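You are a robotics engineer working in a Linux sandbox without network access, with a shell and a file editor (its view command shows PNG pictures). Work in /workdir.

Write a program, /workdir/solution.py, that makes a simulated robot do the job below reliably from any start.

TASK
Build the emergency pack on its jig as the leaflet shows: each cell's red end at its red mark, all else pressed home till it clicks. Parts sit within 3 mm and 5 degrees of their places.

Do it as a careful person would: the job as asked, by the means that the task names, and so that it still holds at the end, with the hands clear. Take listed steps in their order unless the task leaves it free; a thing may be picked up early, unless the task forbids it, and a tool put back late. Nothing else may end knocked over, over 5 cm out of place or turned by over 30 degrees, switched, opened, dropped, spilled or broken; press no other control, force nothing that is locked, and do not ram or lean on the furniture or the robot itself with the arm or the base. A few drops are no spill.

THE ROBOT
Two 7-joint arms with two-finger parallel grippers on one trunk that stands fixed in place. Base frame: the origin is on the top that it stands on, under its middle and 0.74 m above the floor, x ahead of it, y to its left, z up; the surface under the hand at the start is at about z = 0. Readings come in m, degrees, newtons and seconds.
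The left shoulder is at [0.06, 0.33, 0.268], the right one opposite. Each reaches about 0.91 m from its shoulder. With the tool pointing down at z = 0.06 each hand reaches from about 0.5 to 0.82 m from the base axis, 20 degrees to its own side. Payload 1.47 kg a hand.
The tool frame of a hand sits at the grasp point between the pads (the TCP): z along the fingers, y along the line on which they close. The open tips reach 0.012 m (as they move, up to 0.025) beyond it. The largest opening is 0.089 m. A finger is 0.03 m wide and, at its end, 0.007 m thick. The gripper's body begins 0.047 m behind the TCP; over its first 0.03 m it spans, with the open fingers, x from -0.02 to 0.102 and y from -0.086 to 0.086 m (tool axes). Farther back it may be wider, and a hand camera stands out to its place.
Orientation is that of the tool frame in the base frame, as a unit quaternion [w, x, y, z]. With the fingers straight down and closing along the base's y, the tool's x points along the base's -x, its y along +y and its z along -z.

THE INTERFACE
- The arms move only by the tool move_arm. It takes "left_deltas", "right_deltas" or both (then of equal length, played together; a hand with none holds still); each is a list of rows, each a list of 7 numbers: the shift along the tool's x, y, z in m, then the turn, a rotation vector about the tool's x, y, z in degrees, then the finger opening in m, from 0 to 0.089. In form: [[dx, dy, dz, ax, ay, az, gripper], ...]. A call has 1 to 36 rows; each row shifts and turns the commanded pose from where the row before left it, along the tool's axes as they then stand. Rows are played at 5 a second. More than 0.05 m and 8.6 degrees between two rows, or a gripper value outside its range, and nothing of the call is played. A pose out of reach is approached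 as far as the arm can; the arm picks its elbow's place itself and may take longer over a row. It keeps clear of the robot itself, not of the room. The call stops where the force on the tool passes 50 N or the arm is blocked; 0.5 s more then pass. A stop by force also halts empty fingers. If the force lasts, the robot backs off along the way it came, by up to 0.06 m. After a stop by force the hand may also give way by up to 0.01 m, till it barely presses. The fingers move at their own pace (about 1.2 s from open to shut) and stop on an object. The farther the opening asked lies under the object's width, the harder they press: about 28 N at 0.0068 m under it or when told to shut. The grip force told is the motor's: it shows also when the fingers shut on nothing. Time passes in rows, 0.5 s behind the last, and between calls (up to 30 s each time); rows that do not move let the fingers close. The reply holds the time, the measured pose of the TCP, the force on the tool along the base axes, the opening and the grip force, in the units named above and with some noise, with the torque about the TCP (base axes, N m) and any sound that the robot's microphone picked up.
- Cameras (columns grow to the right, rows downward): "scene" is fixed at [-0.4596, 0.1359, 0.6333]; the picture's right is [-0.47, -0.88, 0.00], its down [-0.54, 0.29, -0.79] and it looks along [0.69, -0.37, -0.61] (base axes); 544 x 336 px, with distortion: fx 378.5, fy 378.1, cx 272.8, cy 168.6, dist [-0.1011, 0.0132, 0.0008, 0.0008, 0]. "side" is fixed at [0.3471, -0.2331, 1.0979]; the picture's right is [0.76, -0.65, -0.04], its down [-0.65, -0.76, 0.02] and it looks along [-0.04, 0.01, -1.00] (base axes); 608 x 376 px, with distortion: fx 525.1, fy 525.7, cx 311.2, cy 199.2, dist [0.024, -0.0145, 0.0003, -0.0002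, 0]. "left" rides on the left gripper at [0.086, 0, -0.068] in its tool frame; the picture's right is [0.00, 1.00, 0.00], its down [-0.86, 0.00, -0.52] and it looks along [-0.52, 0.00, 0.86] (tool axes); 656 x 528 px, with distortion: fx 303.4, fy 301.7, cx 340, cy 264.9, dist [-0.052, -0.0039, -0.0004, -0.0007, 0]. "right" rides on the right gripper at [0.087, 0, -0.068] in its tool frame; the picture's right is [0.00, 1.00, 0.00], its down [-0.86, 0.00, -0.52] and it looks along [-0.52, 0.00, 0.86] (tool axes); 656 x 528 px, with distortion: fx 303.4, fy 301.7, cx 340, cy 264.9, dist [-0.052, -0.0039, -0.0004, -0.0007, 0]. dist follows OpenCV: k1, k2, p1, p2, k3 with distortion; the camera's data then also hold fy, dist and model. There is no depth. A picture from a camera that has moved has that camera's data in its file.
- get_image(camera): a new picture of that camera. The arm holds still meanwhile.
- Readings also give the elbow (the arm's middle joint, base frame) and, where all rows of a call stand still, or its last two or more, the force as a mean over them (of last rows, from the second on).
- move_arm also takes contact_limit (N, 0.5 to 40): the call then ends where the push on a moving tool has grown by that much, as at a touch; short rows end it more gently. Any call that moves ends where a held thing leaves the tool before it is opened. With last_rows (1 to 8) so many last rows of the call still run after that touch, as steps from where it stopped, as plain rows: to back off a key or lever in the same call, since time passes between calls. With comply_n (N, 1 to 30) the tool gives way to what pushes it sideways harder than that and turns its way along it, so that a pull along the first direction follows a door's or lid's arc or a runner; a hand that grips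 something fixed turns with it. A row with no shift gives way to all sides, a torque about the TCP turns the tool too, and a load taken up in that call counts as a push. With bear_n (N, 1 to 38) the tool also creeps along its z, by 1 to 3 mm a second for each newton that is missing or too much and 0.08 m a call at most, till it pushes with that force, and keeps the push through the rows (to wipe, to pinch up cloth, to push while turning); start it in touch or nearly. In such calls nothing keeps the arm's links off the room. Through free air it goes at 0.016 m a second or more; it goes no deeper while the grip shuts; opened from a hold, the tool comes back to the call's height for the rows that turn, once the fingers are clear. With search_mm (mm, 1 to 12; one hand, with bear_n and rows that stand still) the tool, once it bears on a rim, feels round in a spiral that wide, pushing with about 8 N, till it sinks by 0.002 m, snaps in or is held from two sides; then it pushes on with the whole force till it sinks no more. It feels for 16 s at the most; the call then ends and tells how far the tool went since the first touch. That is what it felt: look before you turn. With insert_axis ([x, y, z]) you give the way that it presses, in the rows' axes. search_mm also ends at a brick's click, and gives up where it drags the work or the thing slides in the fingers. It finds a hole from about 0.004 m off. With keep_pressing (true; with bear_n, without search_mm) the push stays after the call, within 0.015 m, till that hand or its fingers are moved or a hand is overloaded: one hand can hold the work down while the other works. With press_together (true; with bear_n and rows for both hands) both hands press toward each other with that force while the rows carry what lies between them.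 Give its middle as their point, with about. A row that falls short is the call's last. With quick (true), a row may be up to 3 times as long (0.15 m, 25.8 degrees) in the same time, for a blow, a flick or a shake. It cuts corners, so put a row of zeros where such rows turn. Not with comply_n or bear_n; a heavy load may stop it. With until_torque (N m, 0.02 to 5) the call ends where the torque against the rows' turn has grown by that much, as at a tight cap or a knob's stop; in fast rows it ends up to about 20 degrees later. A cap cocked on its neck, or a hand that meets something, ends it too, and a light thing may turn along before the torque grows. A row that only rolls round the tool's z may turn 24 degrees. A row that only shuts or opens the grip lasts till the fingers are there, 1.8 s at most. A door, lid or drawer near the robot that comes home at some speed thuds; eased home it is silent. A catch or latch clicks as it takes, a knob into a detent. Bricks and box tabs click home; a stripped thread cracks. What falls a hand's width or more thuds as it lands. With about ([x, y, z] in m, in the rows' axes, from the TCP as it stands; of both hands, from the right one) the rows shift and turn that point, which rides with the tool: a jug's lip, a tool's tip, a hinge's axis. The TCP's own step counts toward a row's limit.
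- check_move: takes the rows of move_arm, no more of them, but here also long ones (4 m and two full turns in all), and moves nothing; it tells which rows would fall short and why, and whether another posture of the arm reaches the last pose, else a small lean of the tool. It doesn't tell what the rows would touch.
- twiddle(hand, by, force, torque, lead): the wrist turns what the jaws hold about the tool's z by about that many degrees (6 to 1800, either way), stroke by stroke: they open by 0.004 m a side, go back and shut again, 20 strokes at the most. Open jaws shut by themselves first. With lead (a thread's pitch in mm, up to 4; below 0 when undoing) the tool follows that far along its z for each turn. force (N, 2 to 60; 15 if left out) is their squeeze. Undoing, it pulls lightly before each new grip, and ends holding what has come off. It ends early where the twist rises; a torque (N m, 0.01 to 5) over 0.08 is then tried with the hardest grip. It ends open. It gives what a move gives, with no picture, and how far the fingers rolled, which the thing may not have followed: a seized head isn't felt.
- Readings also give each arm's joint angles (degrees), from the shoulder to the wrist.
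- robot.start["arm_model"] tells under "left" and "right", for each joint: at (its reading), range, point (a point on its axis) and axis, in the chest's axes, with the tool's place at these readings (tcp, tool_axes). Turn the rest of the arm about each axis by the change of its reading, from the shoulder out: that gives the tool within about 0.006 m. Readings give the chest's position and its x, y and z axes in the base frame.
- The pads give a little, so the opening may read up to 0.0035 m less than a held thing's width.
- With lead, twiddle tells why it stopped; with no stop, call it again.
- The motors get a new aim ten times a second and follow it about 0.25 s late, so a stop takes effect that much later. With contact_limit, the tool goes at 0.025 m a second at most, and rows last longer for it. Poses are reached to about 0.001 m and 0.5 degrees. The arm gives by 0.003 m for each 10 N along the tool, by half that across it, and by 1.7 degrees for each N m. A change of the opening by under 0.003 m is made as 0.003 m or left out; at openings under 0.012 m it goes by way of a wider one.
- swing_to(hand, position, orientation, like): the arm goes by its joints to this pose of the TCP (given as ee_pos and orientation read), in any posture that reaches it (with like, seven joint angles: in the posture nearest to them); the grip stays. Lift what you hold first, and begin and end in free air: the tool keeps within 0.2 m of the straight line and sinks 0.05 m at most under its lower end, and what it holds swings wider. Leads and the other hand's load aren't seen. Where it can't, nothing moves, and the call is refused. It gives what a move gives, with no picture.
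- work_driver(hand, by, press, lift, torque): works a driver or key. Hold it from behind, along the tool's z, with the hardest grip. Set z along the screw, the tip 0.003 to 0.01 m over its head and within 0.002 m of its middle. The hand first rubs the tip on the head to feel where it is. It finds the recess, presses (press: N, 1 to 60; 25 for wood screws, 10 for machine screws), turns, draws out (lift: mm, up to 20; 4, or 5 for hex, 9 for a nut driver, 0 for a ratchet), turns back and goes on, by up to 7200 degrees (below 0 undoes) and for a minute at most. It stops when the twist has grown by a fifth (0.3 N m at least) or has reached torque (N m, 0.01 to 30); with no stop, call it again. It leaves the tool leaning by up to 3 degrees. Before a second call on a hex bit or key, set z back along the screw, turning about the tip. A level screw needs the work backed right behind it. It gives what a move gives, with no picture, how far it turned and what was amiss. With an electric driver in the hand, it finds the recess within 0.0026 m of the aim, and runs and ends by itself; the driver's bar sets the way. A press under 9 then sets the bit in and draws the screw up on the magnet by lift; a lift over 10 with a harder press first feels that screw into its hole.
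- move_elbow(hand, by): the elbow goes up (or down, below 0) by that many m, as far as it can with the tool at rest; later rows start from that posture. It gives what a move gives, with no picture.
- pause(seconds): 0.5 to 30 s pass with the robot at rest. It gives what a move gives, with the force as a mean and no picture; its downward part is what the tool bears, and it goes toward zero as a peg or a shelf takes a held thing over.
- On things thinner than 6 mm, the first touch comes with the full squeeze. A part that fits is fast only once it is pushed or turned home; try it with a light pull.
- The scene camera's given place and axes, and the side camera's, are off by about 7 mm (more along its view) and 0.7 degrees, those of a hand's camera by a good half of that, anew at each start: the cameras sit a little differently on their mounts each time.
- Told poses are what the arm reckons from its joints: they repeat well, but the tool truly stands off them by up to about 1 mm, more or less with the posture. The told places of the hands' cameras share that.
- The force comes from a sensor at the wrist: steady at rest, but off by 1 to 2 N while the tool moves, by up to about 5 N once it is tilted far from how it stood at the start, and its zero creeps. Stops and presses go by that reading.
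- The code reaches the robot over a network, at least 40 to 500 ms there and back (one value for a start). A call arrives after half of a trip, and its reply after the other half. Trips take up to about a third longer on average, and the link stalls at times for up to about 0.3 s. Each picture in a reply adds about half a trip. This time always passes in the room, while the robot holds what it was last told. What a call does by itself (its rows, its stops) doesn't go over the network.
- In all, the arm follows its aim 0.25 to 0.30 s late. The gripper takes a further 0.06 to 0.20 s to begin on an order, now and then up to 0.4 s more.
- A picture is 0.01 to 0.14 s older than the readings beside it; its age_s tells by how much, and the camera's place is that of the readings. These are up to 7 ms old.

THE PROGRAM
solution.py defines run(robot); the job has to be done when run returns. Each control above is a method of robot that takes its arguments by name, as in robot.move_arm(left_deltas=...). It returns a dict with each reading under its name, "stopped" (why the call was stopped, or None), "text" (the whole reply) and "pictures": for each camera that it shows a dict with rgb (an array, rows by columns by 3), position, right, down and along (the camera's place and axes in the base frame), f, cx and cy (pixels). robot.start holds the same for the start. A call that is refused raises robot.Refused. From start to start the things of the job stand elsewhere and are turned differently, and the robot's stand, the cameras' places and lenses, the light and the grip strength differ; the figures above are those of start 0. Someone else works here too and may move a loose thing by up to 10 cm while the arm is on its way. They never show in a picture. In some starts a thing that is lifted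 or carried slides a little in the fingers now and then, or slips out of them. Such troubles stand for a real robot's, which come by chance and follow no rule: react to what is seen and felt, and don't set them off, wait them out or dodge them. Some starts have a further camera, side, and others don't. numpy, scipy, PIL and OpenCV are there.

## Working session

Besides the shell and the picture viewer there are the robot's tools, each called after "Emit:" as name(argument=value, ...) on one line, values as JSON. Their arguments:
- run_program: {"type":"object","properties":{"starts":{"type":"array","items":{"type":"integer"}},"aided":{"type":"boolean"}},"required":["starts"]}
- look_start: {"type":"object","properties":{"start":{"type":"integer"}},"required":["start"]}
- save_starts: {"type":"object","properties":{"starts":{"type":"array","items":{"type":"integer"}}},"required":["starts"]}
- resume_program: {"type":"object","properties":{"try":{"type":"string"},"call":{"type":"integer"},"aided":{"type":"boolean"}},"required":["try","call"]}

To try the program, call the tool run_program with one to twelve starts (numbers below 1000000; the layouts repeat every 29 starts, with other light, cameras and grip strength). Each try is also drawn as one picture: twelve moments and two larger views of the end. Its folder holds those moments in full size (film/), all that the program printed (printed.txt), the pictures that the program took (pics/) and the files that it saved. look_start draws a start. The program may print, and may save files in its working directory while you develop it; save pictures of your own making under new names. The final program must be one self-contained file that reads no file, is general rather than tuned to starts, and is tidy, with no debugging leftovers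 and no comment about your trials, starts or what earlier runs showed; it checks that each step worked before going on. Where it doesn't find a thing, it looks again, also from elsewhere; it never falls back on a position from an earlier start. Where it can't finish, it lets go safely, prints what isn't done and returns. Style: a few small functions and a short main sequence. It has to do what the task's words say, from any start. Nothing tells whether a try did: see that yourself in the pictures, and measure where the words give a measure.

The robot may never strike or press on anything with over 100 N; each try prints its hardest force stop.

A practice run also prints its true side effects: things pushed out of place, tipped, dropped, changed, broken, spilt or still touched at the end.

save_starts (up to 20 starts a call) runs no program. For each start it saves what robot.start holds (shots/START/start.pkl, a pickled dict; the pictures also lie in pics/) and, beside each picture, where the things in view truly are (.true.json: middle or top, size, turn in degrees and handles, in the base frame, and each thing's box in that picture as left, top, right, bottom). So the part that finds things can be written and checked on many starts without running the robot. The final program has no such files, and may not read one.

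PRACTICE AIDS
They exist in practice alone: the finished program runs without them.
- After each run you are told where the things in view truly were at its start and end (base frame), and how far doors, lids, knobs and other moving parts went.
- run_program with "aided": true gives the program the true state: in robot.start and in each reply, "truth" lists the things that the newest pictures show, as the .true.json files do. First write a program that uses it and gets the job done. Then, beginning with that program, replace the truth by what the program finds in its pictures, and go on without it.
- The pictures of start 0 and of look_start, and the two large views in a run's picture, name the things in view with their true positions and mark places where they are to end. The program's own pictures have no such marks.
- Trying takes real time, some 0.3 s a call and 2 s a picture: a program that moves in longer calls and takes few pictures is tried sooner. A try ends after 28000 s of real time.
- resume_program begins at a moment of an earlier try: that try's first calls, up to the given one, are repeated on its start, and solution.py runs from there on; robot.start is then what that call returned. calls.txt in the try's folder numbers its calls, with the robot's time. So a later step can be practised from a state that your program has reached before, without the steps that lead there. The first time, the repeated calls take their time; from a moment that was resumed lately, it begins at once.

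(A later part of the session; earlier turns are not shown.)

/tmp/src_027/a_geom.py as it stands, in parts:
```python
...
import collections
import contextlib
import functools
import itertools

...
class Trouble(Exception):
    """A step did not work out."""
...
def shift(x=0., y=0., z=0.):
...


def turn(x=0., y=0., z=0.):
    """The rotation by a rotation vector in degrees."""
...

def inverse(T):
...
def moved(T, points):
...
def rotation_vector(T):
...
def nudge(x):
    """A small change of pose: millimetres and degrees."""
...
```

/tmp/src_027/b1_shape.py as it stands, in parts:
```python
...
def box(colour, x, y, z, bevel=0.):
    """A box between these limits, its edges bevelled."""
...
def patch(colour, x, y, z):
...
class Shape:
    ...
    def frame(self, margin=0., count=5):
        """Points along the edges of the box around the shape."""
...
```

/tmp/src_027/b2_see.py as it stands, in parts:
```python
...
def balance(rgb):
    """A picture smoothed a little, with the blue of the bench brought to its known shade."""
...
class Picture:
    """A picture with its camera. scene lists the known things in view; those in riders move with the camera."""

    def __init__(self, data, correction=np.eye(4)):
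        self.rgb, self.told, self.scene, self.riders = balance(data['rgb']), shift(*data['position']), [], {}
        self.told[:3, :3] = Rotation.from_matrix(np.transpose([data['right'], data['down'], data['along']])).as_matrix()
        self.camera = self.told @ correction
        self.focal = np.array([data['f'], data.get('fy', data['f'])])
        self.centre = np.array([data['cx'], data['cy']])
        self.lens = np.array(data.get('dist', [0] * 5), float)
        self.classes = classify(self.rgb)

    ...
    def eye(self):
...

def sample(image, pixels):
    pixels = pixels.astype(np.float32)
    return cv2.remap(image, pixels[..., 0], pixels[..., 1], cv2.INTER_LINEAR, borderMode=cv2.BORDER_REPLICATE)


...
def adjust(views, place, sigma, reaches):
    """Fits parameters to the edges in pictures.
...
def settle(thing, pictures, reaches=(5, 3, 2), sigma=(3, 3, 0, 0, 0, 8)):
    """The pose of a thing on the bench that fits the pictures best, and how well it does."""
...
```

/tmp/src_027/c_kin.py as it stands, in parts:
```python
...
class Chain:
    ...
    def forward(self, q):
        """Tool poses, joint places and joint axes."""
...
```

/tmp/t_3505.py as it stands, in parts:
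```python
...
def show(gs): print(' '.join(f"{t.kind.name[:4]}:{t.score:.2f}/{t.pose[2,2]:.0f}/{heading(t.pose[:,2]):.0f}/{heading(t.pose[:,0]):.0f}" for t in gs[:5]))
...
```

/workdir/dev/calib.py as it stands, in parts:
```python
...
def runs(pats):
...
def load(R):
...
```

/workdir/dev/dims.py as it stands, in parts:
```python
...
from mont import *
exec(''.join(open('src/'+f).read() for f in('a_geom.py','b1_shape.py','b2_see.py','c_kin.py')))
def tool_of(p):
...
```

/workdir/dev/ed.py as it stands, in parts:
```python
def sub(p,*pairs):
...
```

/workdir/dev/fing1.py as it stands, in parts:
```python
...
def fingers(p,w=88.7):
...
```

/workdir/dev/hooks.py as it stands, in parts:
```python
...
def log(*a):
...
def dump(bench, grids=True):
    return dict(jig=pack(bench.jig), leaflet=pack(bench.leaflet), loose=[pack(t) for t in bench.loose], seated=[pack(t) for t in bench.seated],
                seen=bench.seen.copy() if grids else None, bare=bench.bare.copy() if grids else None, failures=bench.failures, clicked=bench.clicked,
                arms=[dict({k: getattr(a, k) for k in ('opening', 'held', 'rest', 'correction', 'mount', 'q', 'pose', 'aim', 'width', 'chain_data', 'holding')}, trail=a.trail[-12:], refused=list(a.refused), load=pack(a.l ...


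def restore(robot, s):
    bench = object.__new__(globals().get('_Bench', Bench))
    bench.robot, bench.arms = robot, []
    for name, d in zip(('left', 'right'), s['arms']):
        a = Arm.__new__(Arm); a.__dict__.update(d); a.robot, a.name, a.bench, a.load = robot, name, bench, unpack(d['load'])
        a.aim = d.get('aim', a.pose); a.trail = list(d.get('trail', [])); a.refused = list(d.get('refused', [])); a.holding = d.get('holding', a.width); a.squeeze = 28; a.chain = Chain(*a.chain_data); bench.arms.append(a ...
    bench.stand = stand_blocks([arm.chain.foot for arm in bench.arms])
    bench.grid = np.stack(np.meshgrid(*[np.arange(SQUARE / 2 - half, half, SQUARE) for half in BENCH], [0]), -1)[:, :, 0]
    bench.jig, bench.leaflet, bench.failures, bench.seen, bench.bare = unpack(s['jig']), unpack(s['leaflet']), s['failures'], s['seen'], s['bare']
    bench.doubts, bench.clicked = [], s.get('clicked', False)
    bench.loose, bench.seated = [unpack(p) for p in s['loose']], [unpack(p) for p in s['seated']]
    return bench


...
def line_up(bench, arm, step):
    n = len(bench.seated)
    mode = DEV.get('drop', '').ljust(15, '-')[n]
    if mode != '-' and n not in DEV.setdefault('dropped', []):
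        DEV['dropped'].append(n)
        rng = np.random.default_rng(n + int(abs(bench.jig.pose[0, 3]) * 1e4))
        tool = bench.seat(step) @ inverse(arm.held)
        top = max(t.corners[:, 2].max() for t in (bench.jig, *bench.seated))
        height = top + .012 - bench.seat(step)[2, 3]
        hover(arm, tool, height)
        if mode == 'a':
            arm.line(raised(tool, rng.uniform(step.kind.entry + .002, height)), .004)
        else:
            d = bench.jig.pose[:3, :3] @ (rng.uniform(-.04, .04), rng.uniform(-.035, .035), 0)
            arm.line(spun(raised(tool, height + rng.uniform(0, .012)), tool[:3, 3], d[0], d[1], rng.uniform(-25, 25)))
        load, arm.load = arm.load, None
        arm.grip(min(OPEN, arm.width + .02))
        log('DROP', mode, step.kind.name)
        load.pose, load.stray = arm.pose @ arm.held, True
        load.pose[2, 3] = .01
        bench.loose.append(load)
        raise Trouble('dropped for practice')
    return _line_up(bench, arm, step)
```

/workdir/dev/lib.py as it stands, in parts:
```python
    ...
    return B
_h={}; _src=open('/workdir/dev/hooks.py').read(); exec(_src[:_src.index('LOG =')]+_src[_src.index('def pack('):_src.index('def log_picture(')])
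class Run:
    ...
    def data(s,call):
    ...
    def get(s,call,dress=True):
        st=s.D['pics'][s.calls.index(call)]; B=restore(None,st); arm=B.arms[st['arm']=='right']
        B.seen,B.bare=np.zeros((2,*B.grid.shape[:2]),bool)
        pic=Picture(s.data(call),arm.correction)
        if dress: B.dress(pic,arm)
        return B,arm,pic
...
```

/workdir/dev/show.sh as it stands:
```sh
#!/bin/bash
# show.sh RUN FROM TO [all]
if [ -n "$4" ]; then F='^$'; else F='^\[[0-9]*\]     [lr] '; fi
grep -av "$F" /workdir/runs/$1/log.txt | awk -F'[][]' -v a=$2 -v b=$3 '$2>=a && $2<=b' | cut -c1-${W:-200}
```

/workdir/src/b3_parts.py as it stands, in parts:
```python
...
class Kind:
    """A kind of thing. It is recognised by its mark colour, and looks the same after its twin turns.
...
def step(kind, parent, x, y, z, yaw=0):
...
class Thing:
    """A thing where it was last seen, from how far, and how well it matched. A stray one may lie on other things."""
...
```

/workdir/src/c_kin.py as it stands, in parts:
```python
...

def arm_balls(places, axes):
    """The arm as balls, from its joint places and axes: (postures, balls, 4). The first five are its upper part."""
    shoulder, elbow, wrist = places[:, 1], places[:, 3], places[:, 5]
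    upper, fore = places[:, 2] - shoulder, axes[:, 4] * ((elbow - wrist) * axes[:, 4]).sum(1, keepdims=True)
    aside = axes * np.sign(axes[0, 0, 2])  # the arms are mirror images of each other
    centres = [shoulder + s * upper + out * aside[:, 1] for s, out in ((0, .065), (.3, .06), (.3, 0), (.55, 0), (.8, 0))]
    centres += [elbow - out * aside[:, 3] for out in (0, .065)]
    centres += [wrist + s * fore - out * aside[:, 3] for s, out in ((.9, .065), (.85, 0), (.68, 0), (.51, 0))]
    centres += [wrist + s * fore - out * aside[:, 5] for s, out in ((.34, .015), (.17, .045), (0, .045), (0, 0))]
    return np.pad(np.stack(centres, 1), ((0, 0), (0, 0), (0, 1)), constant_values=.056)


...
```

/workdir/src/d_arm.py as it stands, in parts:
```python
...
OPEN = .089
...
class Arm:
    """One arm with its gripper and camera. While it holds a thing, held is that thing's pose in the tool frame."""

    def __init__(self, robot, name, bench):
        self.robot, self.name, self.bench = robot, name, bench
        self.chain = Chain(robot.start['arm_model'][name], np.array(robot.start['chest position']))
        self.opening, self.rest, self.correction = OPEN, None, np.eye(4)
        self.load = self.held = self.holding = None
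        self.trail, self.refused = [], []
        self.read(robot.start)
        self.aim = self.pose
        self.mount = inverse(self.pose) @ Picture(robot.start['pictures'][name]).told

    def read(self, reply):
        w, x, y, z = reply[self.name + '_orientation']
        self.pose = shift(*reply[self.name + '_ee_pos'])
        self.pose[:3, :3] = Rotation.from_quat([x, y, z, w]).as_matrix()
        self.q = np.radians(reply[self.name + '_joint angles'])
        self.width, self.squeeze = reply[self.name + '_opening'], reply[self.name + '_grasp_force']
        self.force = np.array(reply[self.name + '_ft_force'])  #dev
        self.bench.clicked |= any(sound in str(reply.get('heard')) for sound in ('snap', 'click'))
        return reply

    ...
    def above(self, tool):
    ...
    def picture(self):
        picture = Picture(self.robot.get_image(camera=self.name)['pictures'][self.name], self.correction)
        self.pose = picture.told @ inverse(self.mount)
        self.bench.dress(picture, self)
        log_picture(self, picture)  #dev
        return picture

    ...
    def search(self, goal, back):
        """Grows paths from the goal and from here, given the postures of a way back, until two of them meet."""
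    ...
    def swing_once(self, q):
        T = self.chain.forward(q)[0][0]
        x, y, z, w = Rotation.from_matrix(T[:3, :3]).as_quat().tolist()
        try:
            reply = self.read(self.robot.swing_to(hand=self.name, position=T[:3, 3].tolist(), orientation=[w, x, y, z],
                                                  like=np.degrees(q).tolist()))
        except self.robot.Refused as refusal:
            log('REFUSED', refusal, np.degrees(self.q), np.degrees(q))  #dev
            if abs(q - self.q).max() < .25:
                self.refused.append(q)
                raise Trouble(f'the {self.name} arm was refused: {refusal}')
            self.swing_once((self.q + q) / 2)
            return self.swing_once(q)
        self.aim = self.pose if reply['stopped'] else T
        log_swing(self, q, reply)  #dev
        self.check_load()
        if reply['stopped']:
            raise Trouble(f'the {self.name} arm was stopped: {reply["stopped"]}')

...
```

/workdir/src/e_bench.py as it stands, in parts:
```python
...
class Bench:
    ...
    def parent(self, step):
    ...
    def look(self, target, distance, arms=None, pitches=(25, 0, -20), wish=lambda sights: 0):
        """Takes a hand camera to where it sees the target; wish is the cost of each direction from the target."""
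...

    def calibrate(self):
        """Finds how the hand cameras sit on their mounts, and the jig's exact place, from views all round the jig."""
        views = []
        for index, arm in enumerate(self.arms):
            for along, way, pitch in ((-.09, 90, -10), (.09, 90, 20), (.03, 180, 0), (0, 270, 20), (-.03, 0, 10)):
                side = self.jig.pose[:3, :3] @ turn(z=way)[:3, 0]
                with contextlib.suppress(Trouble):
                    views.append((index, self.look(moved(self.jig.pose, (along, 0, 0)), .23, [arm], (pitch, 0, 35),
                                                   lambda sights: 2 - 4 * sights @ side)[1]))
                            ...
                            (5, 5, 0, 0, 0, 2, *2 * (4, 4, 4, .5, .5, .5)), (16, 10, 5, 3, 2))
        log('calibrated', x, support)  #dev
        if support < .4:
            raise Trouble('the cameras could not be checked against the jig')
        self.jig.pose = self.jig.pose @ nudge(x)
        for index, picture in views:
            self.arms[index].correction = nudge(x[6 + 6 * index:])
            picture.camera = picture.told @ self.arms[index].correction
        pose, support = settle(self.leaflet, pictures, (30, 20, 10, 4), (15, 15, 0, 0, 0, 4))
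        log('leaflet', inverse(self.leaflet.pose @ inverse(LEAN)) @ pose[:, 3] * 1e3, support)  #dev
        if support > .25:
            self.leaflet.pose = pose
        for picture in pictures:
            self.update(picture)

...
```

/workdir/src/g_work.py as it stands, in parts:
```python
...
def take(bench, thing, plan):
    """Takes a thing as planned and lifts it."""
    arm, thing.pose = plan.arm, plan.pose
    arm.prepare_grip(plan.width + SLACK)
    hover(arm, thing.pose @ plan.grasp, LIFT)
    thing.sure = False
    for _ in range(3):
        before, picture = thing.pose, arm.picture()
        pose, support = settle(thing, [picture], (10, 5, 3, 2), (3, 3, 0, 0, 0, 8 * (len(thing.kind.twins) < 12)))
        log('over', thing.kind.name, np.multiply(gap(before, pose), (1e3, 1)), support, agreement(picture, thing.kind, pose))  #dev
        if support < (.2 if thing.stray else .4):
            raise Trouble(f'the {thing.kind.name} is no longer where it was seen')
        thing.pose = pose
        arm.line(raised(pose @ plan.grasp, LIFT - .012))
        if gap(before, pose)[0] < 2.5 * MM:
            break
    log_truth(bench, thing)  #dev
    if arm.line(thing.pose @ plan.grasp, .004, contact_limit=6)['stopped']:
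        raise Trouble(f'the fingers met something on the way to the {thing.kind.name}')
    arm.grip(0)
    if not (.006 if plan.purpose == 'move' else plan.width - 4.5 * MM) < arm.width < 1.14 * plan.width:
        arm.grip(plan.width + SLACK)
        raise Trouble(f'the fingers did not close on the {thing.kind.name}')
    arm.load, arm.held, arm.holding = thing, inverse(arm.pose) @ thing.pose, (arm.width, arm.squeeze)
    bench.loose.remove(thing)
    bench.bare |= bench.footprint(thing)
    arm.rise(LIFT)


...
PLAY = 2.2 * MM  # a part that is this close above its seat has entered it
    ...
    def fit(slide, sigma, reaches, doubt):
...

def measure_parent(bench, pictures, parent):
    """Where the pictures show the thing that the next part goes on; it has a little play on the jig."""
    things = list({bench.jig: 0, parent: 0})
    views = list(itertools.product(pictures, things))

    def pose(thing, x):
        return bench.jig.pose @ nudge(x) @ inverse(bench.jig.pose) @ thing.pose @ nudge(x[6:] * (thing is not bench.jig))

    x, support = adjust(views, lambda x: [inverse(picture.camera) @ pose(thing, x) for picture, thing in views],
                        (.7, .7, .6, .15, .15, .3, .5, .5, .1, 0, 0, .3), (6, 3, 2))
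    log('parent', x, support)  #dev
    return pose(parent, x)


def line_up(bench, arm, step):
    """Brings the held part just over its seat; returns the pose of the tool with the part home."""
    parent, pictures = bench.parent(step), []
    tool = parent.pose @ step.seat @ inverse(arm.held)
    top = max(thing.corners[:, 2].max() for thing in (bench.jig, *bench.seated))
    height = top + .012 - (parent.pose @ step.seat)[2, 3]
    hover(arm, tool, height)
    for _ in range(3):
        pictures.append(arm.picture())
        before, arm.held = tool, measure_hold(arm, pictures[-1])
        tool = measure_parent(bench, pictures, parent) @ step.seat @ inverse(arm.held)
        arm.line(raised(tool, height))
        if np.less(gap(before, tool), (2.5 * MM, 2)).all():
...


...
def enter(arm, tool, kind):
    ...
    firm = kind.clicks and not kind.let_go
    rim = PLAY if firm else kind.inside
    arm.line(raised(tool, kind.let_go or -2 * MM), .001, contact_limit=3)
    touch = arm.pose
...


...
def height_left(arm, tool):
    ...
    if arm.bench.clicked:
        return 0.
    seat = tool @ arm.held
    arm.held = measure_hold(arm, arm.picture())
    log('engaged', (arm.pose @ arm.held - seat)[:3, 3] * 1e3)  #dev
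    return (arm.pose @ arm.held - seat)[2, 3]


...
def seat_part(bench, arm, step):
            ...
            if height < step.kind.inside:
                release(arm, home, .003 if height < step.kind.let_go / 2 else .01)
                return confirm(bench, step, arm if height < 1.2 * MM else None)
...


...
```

```bash
cd /workdir && cp -r src /tmp/src_030 && grep -n "told\|correction" src/*.py dev/hooks.py dev/lib.py dev/plantest.py dev/holdtest.py | cut -c1-170; ./r <<'E'
from ed import sub
sub('b2_see.py',("""    def __init__(self, data, correction=np.eye(4)):
        self.rgb, self.told, self.scene, self.riders = balance(data['rgb']), shift(*data['position']), [], {}
        self.told[:3, :3] = Rotation.from_matrix(np.transpose([data['right'], data['down'], data['along']])).as_matrix()
        self.camera = self.told @ correction
""","""    def __init__(self, data):
        self.rgb, self.camera, self.scene, self.riders = balance(data['rgb']), shift(*data['position']), [], {}
        self.camera[:3, :3] = Rotation.from_matrix(np.transpose([data['right'], data['down'], data['along']])).as_matrix()
"""),
("""def sample(image, pixels):""",'''def blend(pictures):
    """A picture of what several from one hand camera have in common: the fingers."""
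    common = copy.copy(pictures[0])
    common.rgb, common.scene, common.riders = np.median([picture.rgb for picture in pictures], 0), [], {}
    return common


def sample(image, pixels):'''))
sub('a_geom.py',("import contextlib\n","import contextlib\nimport copy\n"))
sub('c_kin.py',('''def arm_balls(places, axes):''','''# The ends of the open fingers before a light ground, in the tool frame.
FINGERS = Thing(Kind('fingers', 'black', [
    patch('white', (-900, 900), (-900, 900), 100), box('hidden', (-30, 34), (-90, 90), (-60, -32)),
    *[box('black', x, np.multiply(side, y), (-40, z)) for side in (-1, 1) for x, y, z in (
        ((-13, 15), (46.4, 52.05), 11.35), ((-14.25, 12), (44.35, 47), 11.3), ((-9, 9), (47, 57.5), 0))]]), np.eye(4))


def arm_balls(places, axes):'''))
sub('d_arm.py',('''    """One arm with its gripper and camera. While it holds a thing, held is that thing's pose in the tool frame."""
''','''    """One arm with its gripper and camera. While it holds a thing, held is that thing's pose in the tool frame.

    The camera sits off its mount by correction, and the joints stand off their readings by errors.
    """
'''),
("self.opening, self.rest, self.correction = OPEN, None, np.eye(4)","self.opening, self.rest, self.correction, self.errors = OPEN, None, np.eye(4), np.zeros(7)"),
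("""Picture(robot.start['pictures'][name]).told
""",'''Picture(robot.start['pictures'][name]).camera

    def true(self, pose, q):
        """Where the tool truly is when it is told to be at a pose, in a posture."""
        true, told = self.chain.forward([q + self.errors, q])[0]
        return true @ inverse(told) @ pose
'''),
("""        self.pose = shift(*reply[self.name + '_ee_pos'])
        self.pose[:3, :3] = Rotation.from_quat([x, y, z, w]).as_matrix()
        self.q = np.radians(reply[self.name + '_joint angles'])
""","""        told, self.q = shift(*reply[self.name + '_ee_pos']), np.radians(reply[self.name + '_joint angles'])
        told[:3, :3] = Rotation.from_quat([x, y, z, w]).as_matrix()
        self.pose = self.true(told, self.q)
"""),
("""[self.name], self.correction)
        self.pose = picture.told @ inverse(self.mount)
""","""[self.name])
        self.pose = self.true(picture.camera @ inverse(self.mount), self.q)
        picture.camera = self.pose @ self.mount @ self.correction
"""),
("self.aim = self.pose if reply['stopped'] else T","self.aim = self.pose if reply['stopped'] else self.true(T, self.q)"))
s=open('/workdir/src/e_bench.py').read()
a,b=s.index("    def calibrate(self):"),s.index("        pose, support = settle(self.leaflet, pictures, (30")
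s=s[:a]+'''    def views_of_jig(self):
        """Pictures from all round the jig, each with the arm that took it, its pose and its posture."""
        for arm in self.arms:
            for along, way, pitch in ((-.09, 90, -10), (.09, 90, 20), (.03, 180, 0), (0, 270, 20), (-.03, 0, 10)):
                side = self.jig.pose[:3, :3] @ turn(z=way)[:3, 0]
                with contextlib.suppress(Trouble):
                    picture = self.look(moved(self.jig.pose, (along, 0, 0)), .23, [arm], (pitch, 0, 35),
                                        lambda sights: 2 - 4 * sights @ side)[1]
                    yield picture, arm, arm.pose, arm.q

    def fit_arms(self, views):
        """Finds the jig's exact place and the errors of the joints and the hand cameras; returns how well they fit."""
        rough, taken = self.jig.pose, {arm: [view[0] for view in views if view[1] is arm] for _, arm, _, _ in views}

        def assume(x):
            self.jig.pose = rough @ nudge(x)
            for arm, own in zip(self.arms, x[6:].reshape(2, -1)):
                arm.correction, arm.errors = nudge(own), np.radians(own[6:])
            for picture, arm, pose, q in views:
                picture.camera = arm.true(pose, q) @ arm.mount @ arm.correction
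            return ([inverse(view[0].camera) @ self.jig.pose for view in views]
                    + [inverse(arm.mount @ arm.correction) for arm in taken])

        x, support = adjust([(view[0], self.jig) for view in views] + [(blend(taken[arm]), FINGERS) for arm in taken],
                            assume, (5, 5, 0, 0, 0, 2, *2 * (3, 3, 6, .35, .35, .35, *7 * [.03])), (16, 10, 5, 3, 2, 2))
        assume(x)
        log('calibrated', x[:6], x[6:19], x[19:], support)  #dev
        return support

    def calibrate(self):
        """Checks the arms and their cameras against the jig, and takes in what else those pictures show."""
        views = list(self.views_of_jig())
        pictures = [view[0] for view in views]
        if len(pictures) < 3:
            raise Trouble('the hand cameras could not get round the jig')
        self.jig.pose = settle(self.jig, pictures, (40, 30, 20), (20, 20, 0, 0, 0, 4))[0]
        if self.fit_arms(views) < .4:
            raise Trouble('the cameras could not be checked against the jig')
'''+s[b:]
open('/workdir/src/e_bench.py','w').write(s)
s=open('/workdir/src/g_work.py').read()
a,b=s.index("def measure_parent("),s.index("def line_up(")
s=s[:a]+'''def measure_seat(bench, pictures, step):
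    """Where a step's seat is, going by the edges of the jig in the pictures."""
    jig, support = settle(bench.jig, pictures, (6, 3, 2), (.7, .7, .6, .15, .15, .3))
    log('parent', np.r_[(inverse(bench.jig.pose) @ jig)[:3, 3] * 1e3, rotation_vector(inverse(bench.jig.pose) @ jig), [0] * 6], support)  #dev
    return jig @ inverse(bench.jig.pose) @ bench.seat(step) if support > .4 else bench.seat(step)


'''+s[b:]
open('/workdir/src/g_work.py','w').write(s)
sub('g_work.py',("""    parent, pictures = bench.parent(step), []
    tool = parent.pose @ step.seat @ inverse(arm.held)
""","""    tool, pictures = bench.seat(step) @ inverse(arm.held), []
"""),("top + .012 - (parent.pose @ step.seat)[2, 3]","top + .012 - bench.seat(step)[2, 3]"),
("measure_parent(bench, pictures, parent) @ step.seat @ inverse","measure_seat(bench, pictures, step) @ inverse"),
("if support < (.2 if thing.stray else .4):","if support < (.4 if thing.kind.small and not bench.failures else .17):"),
("    rim = PLAY if firm else kind.inside\n","    rim = kind.inside if not firm else -PLAY if kind.socket else PLAY\n"),
("""        return 0.
    seat = tool @ arm.held
""","""        return 0.
    if arm.load.kind.let_go:
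        return arm.above(tool)
    seat = tool @ arm.held
"""),
(".003 if height < step.kind.let_go / 2 else .01",".003 if max(height, 0) < step.kind.let_go / 2 else .01"))
s=open('/workdir/dev/hooks.py').read()
s=s.replace("'rest', 'correction', 'mount'","'rest', 'correction', 'errors', 'mount'").replace("a.aim = d.get('aim', a.pose);","a.aim = d.get('aim', a.pose); a.errors = d.get('errors', np.zeros(7));")
open('/workdir/dev/hooks.py','w').write(s)
s=open('/workdir/dev/lib.py').read()
s=s.replace("pic=Picture(s.data(call),arm.correction)","pic=Picture(s.data(call)); pic.told=pic.camera; pic.camera=arm.pose@arm.mount@arm.correction")
open('/workdir/dev/lib.py','w').write(s)
E
OMP_NUM_THREADS=1 ./r <<'E'
from calib import *
import re,lib
lib.log=lambda *a:print(*a)
for n,R in runs(['030','027_start22','027_start28']):
    c0=int(re.search(r'\[(\d+)\] calibrated',open(R.dir+'/log.txt',errors='ignore').read())[1]); views=[]
    for c in R.calls:
        if c<=c0:
            B,arm,pic=R.get(c)
            if not views: B0=B
            pic.scene=[B0.leaflet,B0.jig]; views.append((pic,B0.arms[arm.name=='right'],arm.pose,arm.q))
    t=time.time(); B0.jig.pose=settle(B0.jig,[v[0] for v in views],(40,30,20),(20,20,0,0,0,4))[0]; B0.fit_arms(views); print(n,time.time()-t, [adjust([(blend([v[0] for v in views if v[1] is a]),FINGERS)],lambda _:[inverse(a.mount@a.correction)],(1,),(2,))[1].round(2) for a in B0.arms])
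E
```

```text
src/b2_see.py:33:    def __init__(self, data, correction=np.eye(4)):
src/b2_see.py:34:        self.rgb, self.told, self.scene, self.riders = balance(data['rgb']), shift(*data['position']), [], {}
src/b2_see.py:35:        self.told[:3, :3] = Rotation.from_matrix(np.transpose([data['right'], data['down'], data['along']])).as_matrix()
src/b2_see.py:36:        self.camera = self.told @ correction
src/d_arm.py:13:        self.opening, self.rest, self.correction = OPEN, None, np.eye(4)
src/d_arm.py:18:        self.mount = inverse(self.pose) @ Picture(robot.start['pictures'][name]).told
src/d_arm.py:50:        picture = Picture(self.robot.get_image(camera=self.name)['pictures'][self.name], self.correction)
src/d_arm.py:51:        self.pose = picture.told @ inverse(self.mount)
src/e_bench.py:69:            tool = inverse(taker.mount @ taker.correction)
src/e_bench.py:181:            return [inverse(picture.told @ nudge(x[6 + 6 * index:])) @ self.jig.pose @ nudge(x) for index, picture in views]
src/e_bench.py:190:            self.arms[index].correction = nudge(x[6 + 6 * index:])
src/e_bench.py:191:            picture.camera = picture.told @ self.arms[index].correction
src/g_work.py:79:    tool, around = inverse(arm.mount @ arm.correction), shift(z=tip_reach(arm.width) - .006)
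dev/hooks.py:31:                arms=[dict({k: getattr(a, k) for k in ('opening', 'held', 'rest', 'correction', 'mount', 'q', 'pose', 'aim', 'width', 'chain_data', 'holdi
dev/hooks.py:69:    log('things', ' '.join(f"{t.kind.name[:4]}({t.middle[0]*1e3:.0f},{t.middle[1]*1e3:.0f},{t.score:.2f})" for t in bench.loose if not getattr(t, 'told', 
dev/hooks.py:71:        t.told = 1
dev/lib.py:64:        pic=Picture(s.data(call),arm.correction)
calibrated [-1.46  0.48  0.    0.    0.   -0.04] [-0.83 -0.57 -3.53  0.13  0.08  0.04  0.01 -0.02  0.01  0.07 -0.03  0.05 -0.  ] [-4.86 -0.73  4.92 -0.08  0.52 -0.45  0.02 -0.02  0.05 -0.07  0.01  0.01 -0.01] 0.8757096506862122
030_start13 0.7564949989318848 [np.float64(0.8), np.float64(0.83)]
calibrated [5.37 3.12 0.   0.   0.   0.72] [  2.3   -1.56 -10.4    0.7    0.41  -0.23  -0.01   0.01  -0.03   0.03   0.01   0.02  -0.  ] [ 4.02 -2.93 -6.37  0.18  0.4  -0.1   0.01  0.04 -0.02  0.05  0.01 -0.01  0.  ] 0.9351620807358308
030_start16 0.7014651298522949 [np.float64(0.87), np.float64(0.6)]
calibrated [2.79 5.29 0.   0.   0.   0.84] [ 2.8   0.01 -9.87  0.19  0.56  0.07  0.01  0.03 -0.05 -0.   -0.01 -0.01  0.  ] [ 3.33 -1.41 -3.23  0.34  0.56 -0.25  0.    0.04 -0.01 -0.04  0.   -0.04 -0.  ] 0.9410577252788632
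030_start17 0.7437443733215332 [np.float64(0.91), np.float64(0.91)]
calibrated [ 1.09 -0.68  0.    0.    0.    0.61] [ 1.36  1.22  0.79 -0.24  0.16 -0.07  0.01  0.   -0.02 -0.01 -0.04  0.01  0.  ] [ 4.34  1.72  8.14  0.34  0.21 -0.02  0.02  0.04  0.01 -0.02  0.   -0.03 -0.  ] 0.9148567392696278
030_start18 0.7391362190246582 [np.float64(0.9), np.float64(0.9)]
calibrated [-1.75  0.07  0.    0.    0.    0.23] [-3.26  3.47  4.86  0.18 -0.08 -0.26 -0.04 -0.03 -0.04 -0.04 -0.07 -0.03  0.  ] [-0.54 -2.48  1.61  0.09  0.29 -0.25  0.02 -0.04  0.01 -0.    0.04 -0.01 -0.  ] 0.9282273181680103
030_start3 0.7448463439941406 [np.float64(0.79), np.float64(0.91)]
calibrated [ 0.94 -1.4   0.    0.    0.    0.38] [-3.97  3.65  3.21 -0.4   0.23  0.3  -0.01  0.01 -0.04 -0.01 -0.03 -0.01 -0.  ] [-0.36 -0.11  2.75  0.09  0.4   0.03  0.05  0.03  0.02  0.08 -0.02  0.04 -0.  ] 0.9282442915308626
030_start7 0.7531604766845703 [np.float64(0.82), np.float64(0.88)]
calibrated [ 2.82 -0.21  0.    0.    0.    0.45] [ 0.86  0.01  9.44  0.18 -0.25 -0.51  0.01 -0.01  0.    0.03  0.02 -0.01  0.  ] [ 6.76 -4.52  3.01  0.2   0.48  0.09 -0.01  0.03  0.   -0.03 -0.03 -0.04 -0.  ] 0.9177152686747501
027_start22 0.7216136455535889 [np.float64(0.91), np.float64(0.91)]
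calibrated [-0.99 -0.34  0.    0.    0.   -0.17] [-4.32  0.77  8.27  0.12  0.39 -0.1  -0.02 -0.02  0.03 -0.02  0.02 -0.07  0.  ] [-2.39 -3.5   2.28  0.42  0.25  0.38 -0.02 -0.02  0.   -0.02 -0.01  0.01  0.01] 0.9402199626350871
027_start28 0.6981151103973389 [np.float64(0.85), np.float64(0.88)]
```

```bash
cd /workdir && python3 dev/build.py maxfail=14
```

```text
2161 lines
```

Emit:
run_program(starts=[19,20,24,26,27,47], aided=true)

```text
start 19: the program ran to its end; ended at 1189 s after 685 calls; force stops 0; side effects: none; picture: runs/031_start19/film.png
truly, at the start (base frame, m): white pack case middle [0.263, -0.007, 0.008], turned -84.0 degrees; charger board middle [0.301, 0.243, 0.01], turned 180.0 degrees; yellow cell middle [0.275, -0.214, 0.015], turned -84.0 degrees; yellow cell middle [0.28, -0.262, 0.015], turned -84.0 degrees; yellow cell middle [0.285, -0.31, 0.015], turned -84.0 degrees; blue relay middle [0.485, 0.298, 0.009], turned 130.0 degrees; red fuse middle [0.235, 0.333, 0.006], turned -33.0 degrees; orange mains terminal middle [0.389, 0.259, 0.007], turned 153.0 degrees; green lamp terminal middle [0.141, 0.239, 0.007], turned -93.0 degrees; cord grip middle [0.481, 0.088, 0.006], turned 166.0 degrees; cord grip middle [0.16, -0.017, 0.006], turned 155.0 degrees; long pack lid middle [0.458, -0.215, 0.015], turned 72.0 degrees; grey terminal cover middle [0.2, -0.288, 0.015], turned 125.0 degrees; red test button middle [0.313, -0.424, 0.007], turned 72.0 degrees; green charge lens middle [0.366, -0.338, 0.007], turned -138.0 degrees; emergency pack leaflet middle [0.658, -0.05, 0.133], turned -76.0 degrees
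truly, at the end (base frame, m): white pack case middle [0.361, 0.006, 0.018], turned -84.0 degrees; charger board middle [0.357, 0.047, 0.026], turned -84.0 degrees; yellow cell middle [0.372, -0.096, 0.025], turned -84.0 degrees; yellow cell middle [0.369, -0.062, 0.025], turned 96.0 degrees; yellow cell middle [0.366, -0.028, 0.025], turned -84.0 degrees; blue relay middle [0.367, 0.053, 0.027], turned -84.0 degrees; red fuse middle [0.343, 0.051, 0.026], turned -84.0 degrees; orange mains terminal middle [0.364, 0.09, 0.026], turned -84.0 degrees; green lamp terminal middle [0.341, 0.088, 0.026], turned -84.0 degrees; cord grip middle [0.337, 0.115, 0.023], turned 96.0 degrees; cord grip middle [0.361, 0.117, 0.023], turned 96.0 degrees; long pack lid middle [0.364, -0.026, 0.029], turned -84.0 degrees; grey terminal cover middle [0.35, 0.103, 0.029], turned -84.0 degrees; red test button middle [0.357, 0.044, 0.047], turned 75.0 degrees; green charge lens middle [0.361, 0.009, 0.047], turned 61.0 degrees
Trying again: the green terminal is no longer where it was seen.
The pack is built.
calls 683 t 1188.4 cpu 50

start 20: the program ran to its end; ended at 1566 s after 905 calls; force stops 0; side effects: none; picture: runs/031_start20/film.png
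truly, at the start (base frame, m): white pack case middle [0.225, -0.21, 0.008], turned -47.0 degrees; charger board middle [0.148, 0.076, 0.01], turned 143.0 degrees; yellow cell middle [0.424, -0.406, 0.015], turned -45.0 degrees; yellow cell middle [0.458, -0.44, 0.015], turned -45.0 degrees; yellow cell middle [0.492, -0.474, 0.015], turned -45.0 degrees; blue relay middle [0.408, -0.065, 0.009], turned 109.0 degrees; red fuse middle [0.089, -0.098, 0.006], turned 39.0 degrees; orange mains terminal middle [0.3, -0.004, 0.007], turned 84.0 degrees; green lamp terminal middle [0.336, -0.025, 0.007], turned 140.0 degrees; cord grip middle [0.19, -0.01, 0.006], turned -10.0 degrees; long pack lid middle [0.258, -0.467, 0.015], turned -37.0 degrees; grey terminal cover middle [0.635, -0.419, 0.015], turned -5.0 degrees; red test button middle [0.3, -0.38, 0.007], turned -150.0 degrees; green charge lens middle [0.488, -0.139, 0.007], turned 162.0 degrees; emergency pack leaflet middle [0.632, -0.087, 0.133], turned -47.0 degrees
truly, at the end (base frame, m): white pack case middle [0.352, -0.18, 0.018], turned -45.0 degrees; charger board middle [0.323, -0.151, 0.026], turned -45.0 degrees; yellow cell middle [0.425, -0.252, 0.025], turned -45.0 degrees; yellow cell middle [0.401, -0.228, 0.025], turned 135.0 degrees; yellow cell middle [0.377, -0.204, 0.025], turned -45.0 degrees; blue relay middle [0.327, -0.14, 0.027], turned -45.0 degrees; orange mains terminal middle [0.301, -0.113, 0.026], turned 135.0 degrees; cord grip middle [0.265, -0.11, 0.023], turned -44.0 degrees; cord grip middle [0.282, -0.094, 0.023], turned -45.0 degrees; long pack lid middle [0.375, -0.203, 0.029], turned -45.0 degrees; grey terminal cover middle [0.283, -0.111, 0.029], turned -45.0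 degrees; red test button middle [0.325, -0.153, 0.047], turned 83.0 degrees; green charge lens middle [0.35, -0.178, 0.047], turned -163.0 degrees
Trying again: the cord grip did not go into its seat.
Trying again: the cord grip did not go into its seat.
Trying again: the cord grip did not go into its seat.
Trying again: the cord grip slipped out of the fingers.
Trying again: the cord grip did not go into its seat.
Trying again: the cord grip slipped out of the fingers.
The pack is built.
calls 904 t 1565.5 cpu 62

start 24: the program ran to its end; ended at 2683 s after 1534 calls; force stops 0; side effects: none; picture: runs/031_start24/film.png
truly, at the start (base frame, m): white pack case middle [0.33, -0.27, 0.008], turned -37.0 degrees; charger board middle [0.206, 0.033, 0.01], turned 143.0 degrees; yellow cell middle [0.474, -0.388, 0.015], turned -39.0 degrees; yellow cell middle [0.511, -0.418, 0.015], turned -39.0 degrees; yellow cell middle [0.549, -0.448, 0.015], turned -39.0 degrees; blue relay middle [0.108, -0.054, 0.009], turned -24.0 degrees; red fuse middle [0.135, -0.138, 0.006], turned -67.0 degrees; orange mains terminal middle [0.074, -0.08, 0.007], turned 143.0 degrees; green lamp terminal middle [0.302, 0.077, 0.007], turned 80.0 degrees; cord grip middle [0.28, -0.336, 0.006], turned -109.0 degrees; cord grip middle [0.198, -0.148, 0.006], turned 30.0 degrees; long pack lid middle [0.632, -0.326, 0.015], turned -38.0 degrees; grey terminal cover middle [0.449, -0.574, 0.015], turned -16.0 degrees; red test button middle [0.446, -0.058, 0.007], turned -174.0 degrees; green charge lens middle [0.713, -0.266, 0.007], turned 177.0 degrees; emergency pack leaflet middle [0.603, -0.014, 0.133], turned -37.0 degrees
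truly, at the end (base frame, m): white pack case middle [0.377, -0.171, 0.018], turned -39.0 degrees; charger board middle [0.344, -0.145, 0.026], turned -38.0 degrees; yellow cell middle [0.405, -0.193, 0.025], turned -39.0 degrees; yellow cell middle [0.431, -0.214, 0.026], turned 141.0 degrees; yellow cell middle [0.817, -0.638, 0.01], turned 141.0 degrees; blue relay middle [0.347, -0.134, 0.027], turned 143.0 degrees; red fuse middle [0.333, -0.152, 0.026], turned 143.0 degrees; orange mains terminal middle [0.318, -0.11, 0.026], turned 141.0 degrees; green lamp terminal middle [0.305, -0.128, 0.026], turned 142.0 degrees; cord grip middle [0.298, -0.093, 0.023], turned -39.0 degrees; cord grip middle [0.283, -0.112, 0.023], turned -39.0 degrees; long pack lid middle [0.632, -0.326, 0.015], turned -38.0 degrees; grey terminal cover middle [0.449, -0.574, 0.015], turned -16.0 degrees; red test button middle [0.446, -0.058, 0.007], turned -174.0 degrees; green charge lens middle [0.713, -0.266, 0.007], turned 177.0 degrees
Trying again: the fuse slipped out of the fingers.
Trying again: the green terminal is no longer where it was seen.
Trying again: the fingers did not close on the green terminal.
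Trying again: the cord grip slipped out of the fingers.
Trying again: the cell slipped out of the fingers.
Trying again: no cell was found.
Trying again: no cell was found.
Trying again: no cell was found.
Trying again: no cell was found.
Trying again: no cell was found.
Trying again: no cell was found.
Trying again: no cell was found.
Trying again: no cell was found.
Trying again: no cell was found.
calls 1524 t 2683.1 cpu 301

start 26: the program ran to its end; ended at 1136 s after 714 calls; force stops 1, the hardest at 50 N; side effects: none; picture: runs/031_start26/film.png
truly, at the start (base frame, m): white pack case middle [0.199, 0.174, 0.008], turned 109.0 degrees; charger board middle [0.417, 0.395, 0.01], turned -93.0 degrees; yellow cell middle [0.245, -0.141, 0.015], turned -87.0 degrees; yellow cell middle [0.248, -0.189, 0.015], turned -87.0 degrees; yellow cell middle [0.251, -0.236, 0.015], turned -87.0 degrees; blue relay middle [0.406, 0.267, 0.009], turned 86.0 degrees; red fuse middle [0.232, 0.359, 0.006], turned -30.0 degrees; orange mains terminal middle [0.287, 0.477, 0.007], turned -19.0 degrees; green lamp terminal middle [0.31, 0.278, 0.007], turned 72.0 degrees; cord grip middle [0.446, 0.235, 0.006], turned 131.0 degrees; cord grip middle [0.419, 0.048, 0.006], turned -12.0 degrees; long pack lid middle [0.389, -0.158, 0.015], turned 170.0 degrees; grey terminal cover middle [0.457, -0.272, 0.015], turned -147.0 degrees; red test button middle [0.135, -0.082, 0.007], turned 149.0 degrees; green charge lens middle [0.198, -0.03, 0.007], turned -101.0 degrees; emergency pack leaflet middle [0.627, 0.126, 0.133], turned -95.0 degrees
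truly, at the end (base frame, m): white pack case middle [0.342, 0.076, 0.018], turned -87.0 degrees; charger board middle [0.339, 0.118, 0.026], turned -87.0 degrees; yellow cell middle [0.345, 0.009, 0.025], turned 94.0 degrees; yellow cell middle [0.344, 0.043, 0.025], turned -86.0 degrees; blue relay middle [0.349, 0.124, 0.027], turned 94.0 degrees; red fuse middle [0.325, 0.122, 0.026], turned 94.0 degrees; orange mains terminal middle [0.347, 0.161, 0.026], turned 94.0 degrees; green lamp terminal middle [0.325, 0.159, 0.026], turned 93.0 degrees; cord grip middle [0.323, 0.186, 0.023], turned 93.0 degrees; cord grip middle [0.347, 0.188, 0.023], turned 93.0 degrees; long pack lid middle [0.343, 0.045, 0.029], turned -87.0 degrees; grey terminal cover middle [0.336, 0.174, 0.029], turned -86.0 degrees; red test button middle [0.339, 0.114, 0.047], turned -133.0 degrees; green charge lens middle [0.341, 0.079, 0.047], turned 119.0 degrees
Trying again: the cell slipped out of the fingers.
Trying again: the cell slipped out of the fingers.
The pack is built.
calls 713 t 1136.1 cpu 55

start 27: the program ran to its end; ended at 6565 s after 4661 calls; force stops 0; side effects: none; picture: runs/031_start27/film.png
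truly, at the start (base frame, m): white pack case middle [0.259, 0.095, 0.008], turned -86.0 degrees; charger board middle [0.458, 0.429, 0.01], turned 35.0 degrees; yellow cell middle [0.255, -0.157, 0.015], turned -90.0 degrees; yellow cell middle [0.255, -0.205, 0.015], turned -90.0 degrees; yellow cell middle [0.255, -0.253, 0.015], turned -90.0 degrees; blue relay middle [0.121, 0.039, 0.009], turned -41.0 degrees; red fuse middle [0.169, 0.188, 0.006], turned -157.0 degrees; orange mains terminal middle [0.444, 0.243, 0.007], turned -124.0 degrees; green lamp terminal middle [0.121, 0.266, 0.007], turned -86.0 degrees; cord grip middle [0.183, 0.012, 0.006], turned -18.0 degrees; cord grip middle [0.175, 0.287, 0.006], turned -43.0 degrees; long pack lid middle [0.423, -0.274, 0.015], turned -20.0 degrees; grey terminal cover middle [0.48, -0.101, 0.015], turned -99.0 degrees; red test button middle [0.13, -0.113, 0.007], turned 115.0 degrees; green charge lens middle [0.454, -0.017, 0.007], turned 57.0 degrees; emergency pack leaflet middle [0.637, 0.073, 0.133], turned -90.0 degrees
truly, at the end (base frame, m): white pack case middle [0.363, 0.054, 0.018], turned -90.0 degrees; charger board middle [0.363, 0.097, 0.026], turned -90.0 degrees; yellow cell middle [0.255, -0.157, 0.015], turned -90.0 degrees; yellow cell middle [0.255, -0.205, 0.015], turned -90.0 degrees; yellow cell middle [0.255, -0.253, 0.015], turned -90.0 degrees; blue relay middle [0.373, 0.102, 0.027], turned -89.0 degrees; red fuse middle [0.349, 0.102, 0.026], turned -90.0 degrees; orange mains terminal middle [0.444, 0.243, 0.007], turned -124.0 degrees; green lamp terminal middle [0.121, 0.266, 0.007], turned -86.0 degrees; cord grip middle [0.183, 0.012, 0.006], turned -18.0 degrees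; cord grip middle [0.175, 0.287, 0.006], turned -43.0 degrees; long pack lid middle [0.423, -0.274, 0.015], turned -20.0 degrees; grey terminal cover middle [0.48, -0.101, 0.015], turned -99.0 degrees; red test button middle [0.13, -0.113, 0.007], turned 115.0 degrees; green charge lens middle [0.454, -0.017, 0.007], turned 57.0 degrees
Trying again: no green terminal was found.
Trying again: no green terminal was found.
Trying again: no green terminal was found.
Trying again: no green terminal was found.
Trying again: no green terminal was found.
Trying again: no green terminal was found.
Trying again: no green terminal was found.
Trying again: no green terminal was found.
Trying again: no green terminal was found.
Trying again: no green terminal was found.
Trying again: no green terminal was found.
Trying again: no green terminal was found.
Trying again: no green terminal was found.
Trying again: no green terminal was found.
calls 4658 t 6564.3 cpu 1037

start 47: the program ran to its end; ended at 40 s after 24 calls; force stops 8, the hardest at 101 N; side effects: none; picture: runs/031_start47/film.png
truly, at the start (base frame, m): white pack case middle [0.142, -0.131, 0.008], turned 64.0 degrees; charger board middle [0.33, 0.161, 0.01], turned -160.0 degrees; yellow cell middle [0.249, -0.372, 0.015], turned -91.0 degrees; yellow cell middle [0.248, -0.42, 0.015], turned -91.0 degrees; yellow cell middle [0.248, -0.468, 0.015], turned -91.0 degrees; blue relay middle [0.466, 0.002, 0.009], turned -83.0 degrees; red fuse middle [0.545, 0.08, 0.006], turned -86.0 degrees; orange mains terminal middle [0.109, 0.094, 0.007], turned -148.0 degrees; green lamp terminal middle [0.478, -0.089, 0.007], turned -54.0 degrees; cord grip middle [0.056, 0.132, 0.006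], turned -22.0 degrees; cord grip middle [0.309, 0.079, 0.006], turned 45.0 degrees; long pack lid middle [0.364, -0.503, 0.015], turned 68.0 degrees; grey terminal cover middle [0.145, -0.437, 0.015], turned 47.0 degrees; red test button middle [0.521, -0.197, 0.007], turned 161.0 degrees; green charge lens middle [0.517, -0.09, 0.007], turned -6.0 degrees; emergency pack leaflet middle [0.653, -0.206, 0.133], turned -94.0 degrees
truly, at the end (base frame, m): white pack case middle [0.142, -0.131, 0.008], turned 64.0 degrees; charger board middle [0.33, 0.161, 0.01], turned -160.0 degrees; yellow cell middle [0.249, -0.372, 0.015], turned -91.0 degrees; yellow cell middle [0.248, -0.42, 0.015], turned -91.0 degrees; yellow cell middle [0.248, -0.468, 0.015], turned -91.0 degrees; blue relay middle [0.466, 0.002, 0.009], turned -83.0 degrees; red fuse middle [0.545, 0.08, 0.006], turned -86.0 degrees; orange mains terminal middle [0.109, 0.094, 0.007], turned -148.0 degrees; green lamp terminal middle [0.478, -0.089, 0.007], turned -54.0 degrees; cord grip middle [0.056, 0.132, 0.006], turned -22.0 degrees; cord grip middle [0.309, 0.079, 0.006], turned 45.0 degrees; long pack lid middle [0.364, -0.503, 0.015], turned 68.0 degrees; grey terminal cover middle [0.145, -0.437, 0.015], turned 47.0 degrees; red test button middle [0.521, -0.197, 0.007], turned 161.0 degrees; green charge lens middle [0.517, -0.09, 0.007], turned -6.0 degrees; emergency pack leaflet middle [0.653, -0.206, 0.133], turned -94.0 degrees
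Stopped: the cameras could not be checked against the jig. Not fitted: case, board, fuse, relay, green terminal, orange terminal, cord grip, cord grip, cell, cell, cell, lid, cover, lens, button
calls 24 t 40.1 cpu 3
```

```bash
cd /workdir; ls runs | tail -20; wc -l src/*; dev/show.sh 031_start47 0 40 all | head -80
```

```text
027_start10
027_start11
027_start22
027_start28
027_start5
027_start8
028_start10
029_start11
030_start13
030_start16
030_start17
030_start18
030_start3
030_start7
031_start19
031_start20
031_start24
031_start26
031_start27
031_start47
    81 src/a_geom.py
   103 src/b1_shape.py
   217 src/b2_see.py
   138 src/b3_parts.py
   213 src/b4_find.py
   165 src/c_kin.py
   242 src/d_arm.py
   351 src/e_bench.py
   129 src/f_plan.py
   317 src/g_work.py
  1956 total
[0] leaflet 0.34 [0.34, 0.16]
[5] SWING right [34.55 -8.08 -7.82 -1.2  -2.9   2.23 -2.4 ] stopped (right hand): the force on the tool passed its limit at 101 N (the readings are from after the stop); the commanded pose is now the 
[6] SWING right [ 35.02 -13.18  -4.26   2.63  -1.46  -0.36   0.37] stopped (right hand): the force on the tool passed its limit at 56 N (the readings are from after the stop); the commanded pose is no
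[7] SWING right [ 61.4  -27.21  -8.7    6.85   2.73  -2.     8.71] stopped (right hand): the force on the tool passed its limit at 70 N (the readings are from after the stop); the commanded pose is no
[8] SWING right [ 23.11   5.32  -3.65 -12.14  -0.3   10.01 -16.09] stopped (right hand): the force on the tool passed its limit at 64 N (the readings are from after the stop); the commanded pose is no
[9] SWING right [ 62.04 -39.07  -8.21  22.44  -7.18 -14.69   8.28] stopped (right hand): the force on the tool passed its limit at 63 N (the readings are from after the stop); the commanded pose is no
[10] SWING right [ 35.4  -17.97  -4.22   8.9   -7.78  -6.27   0.46] stopped (right hand): the force on the tool passed its limit at 62 N (the readings are from after the stop); the commanded pose is n
[11] SWING right [28.7  -6.78 -2.97 -1.73 -5.98  1.71 -1.57] stopped (right hand): the force on the tool passed its limit at 51 N (the readings are from after the stop); the commanded pose is now the 
[12] SWING right [ 50.35 -16.55  -5.01   0.07  -7.36   0.44   6.76] stopped (right hand): the force on the tool passed its limit at 50 N (the readings are from after the stop); the commanded pose is n
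[21] calibrated [-4.1  -2.92  0.    0.    0.   -1.02] [0. 0. 0. 0. 0. 0. 0. 0. 0. 0. 0. 0. 0.] [-0.66 -3.12  5.16 -0.52 -0.05 -0.27 -0.    0.    0.    0.   -0.    0.01 -0.  ] 0.12
[24] END t 40.1 cpu 2.97
```

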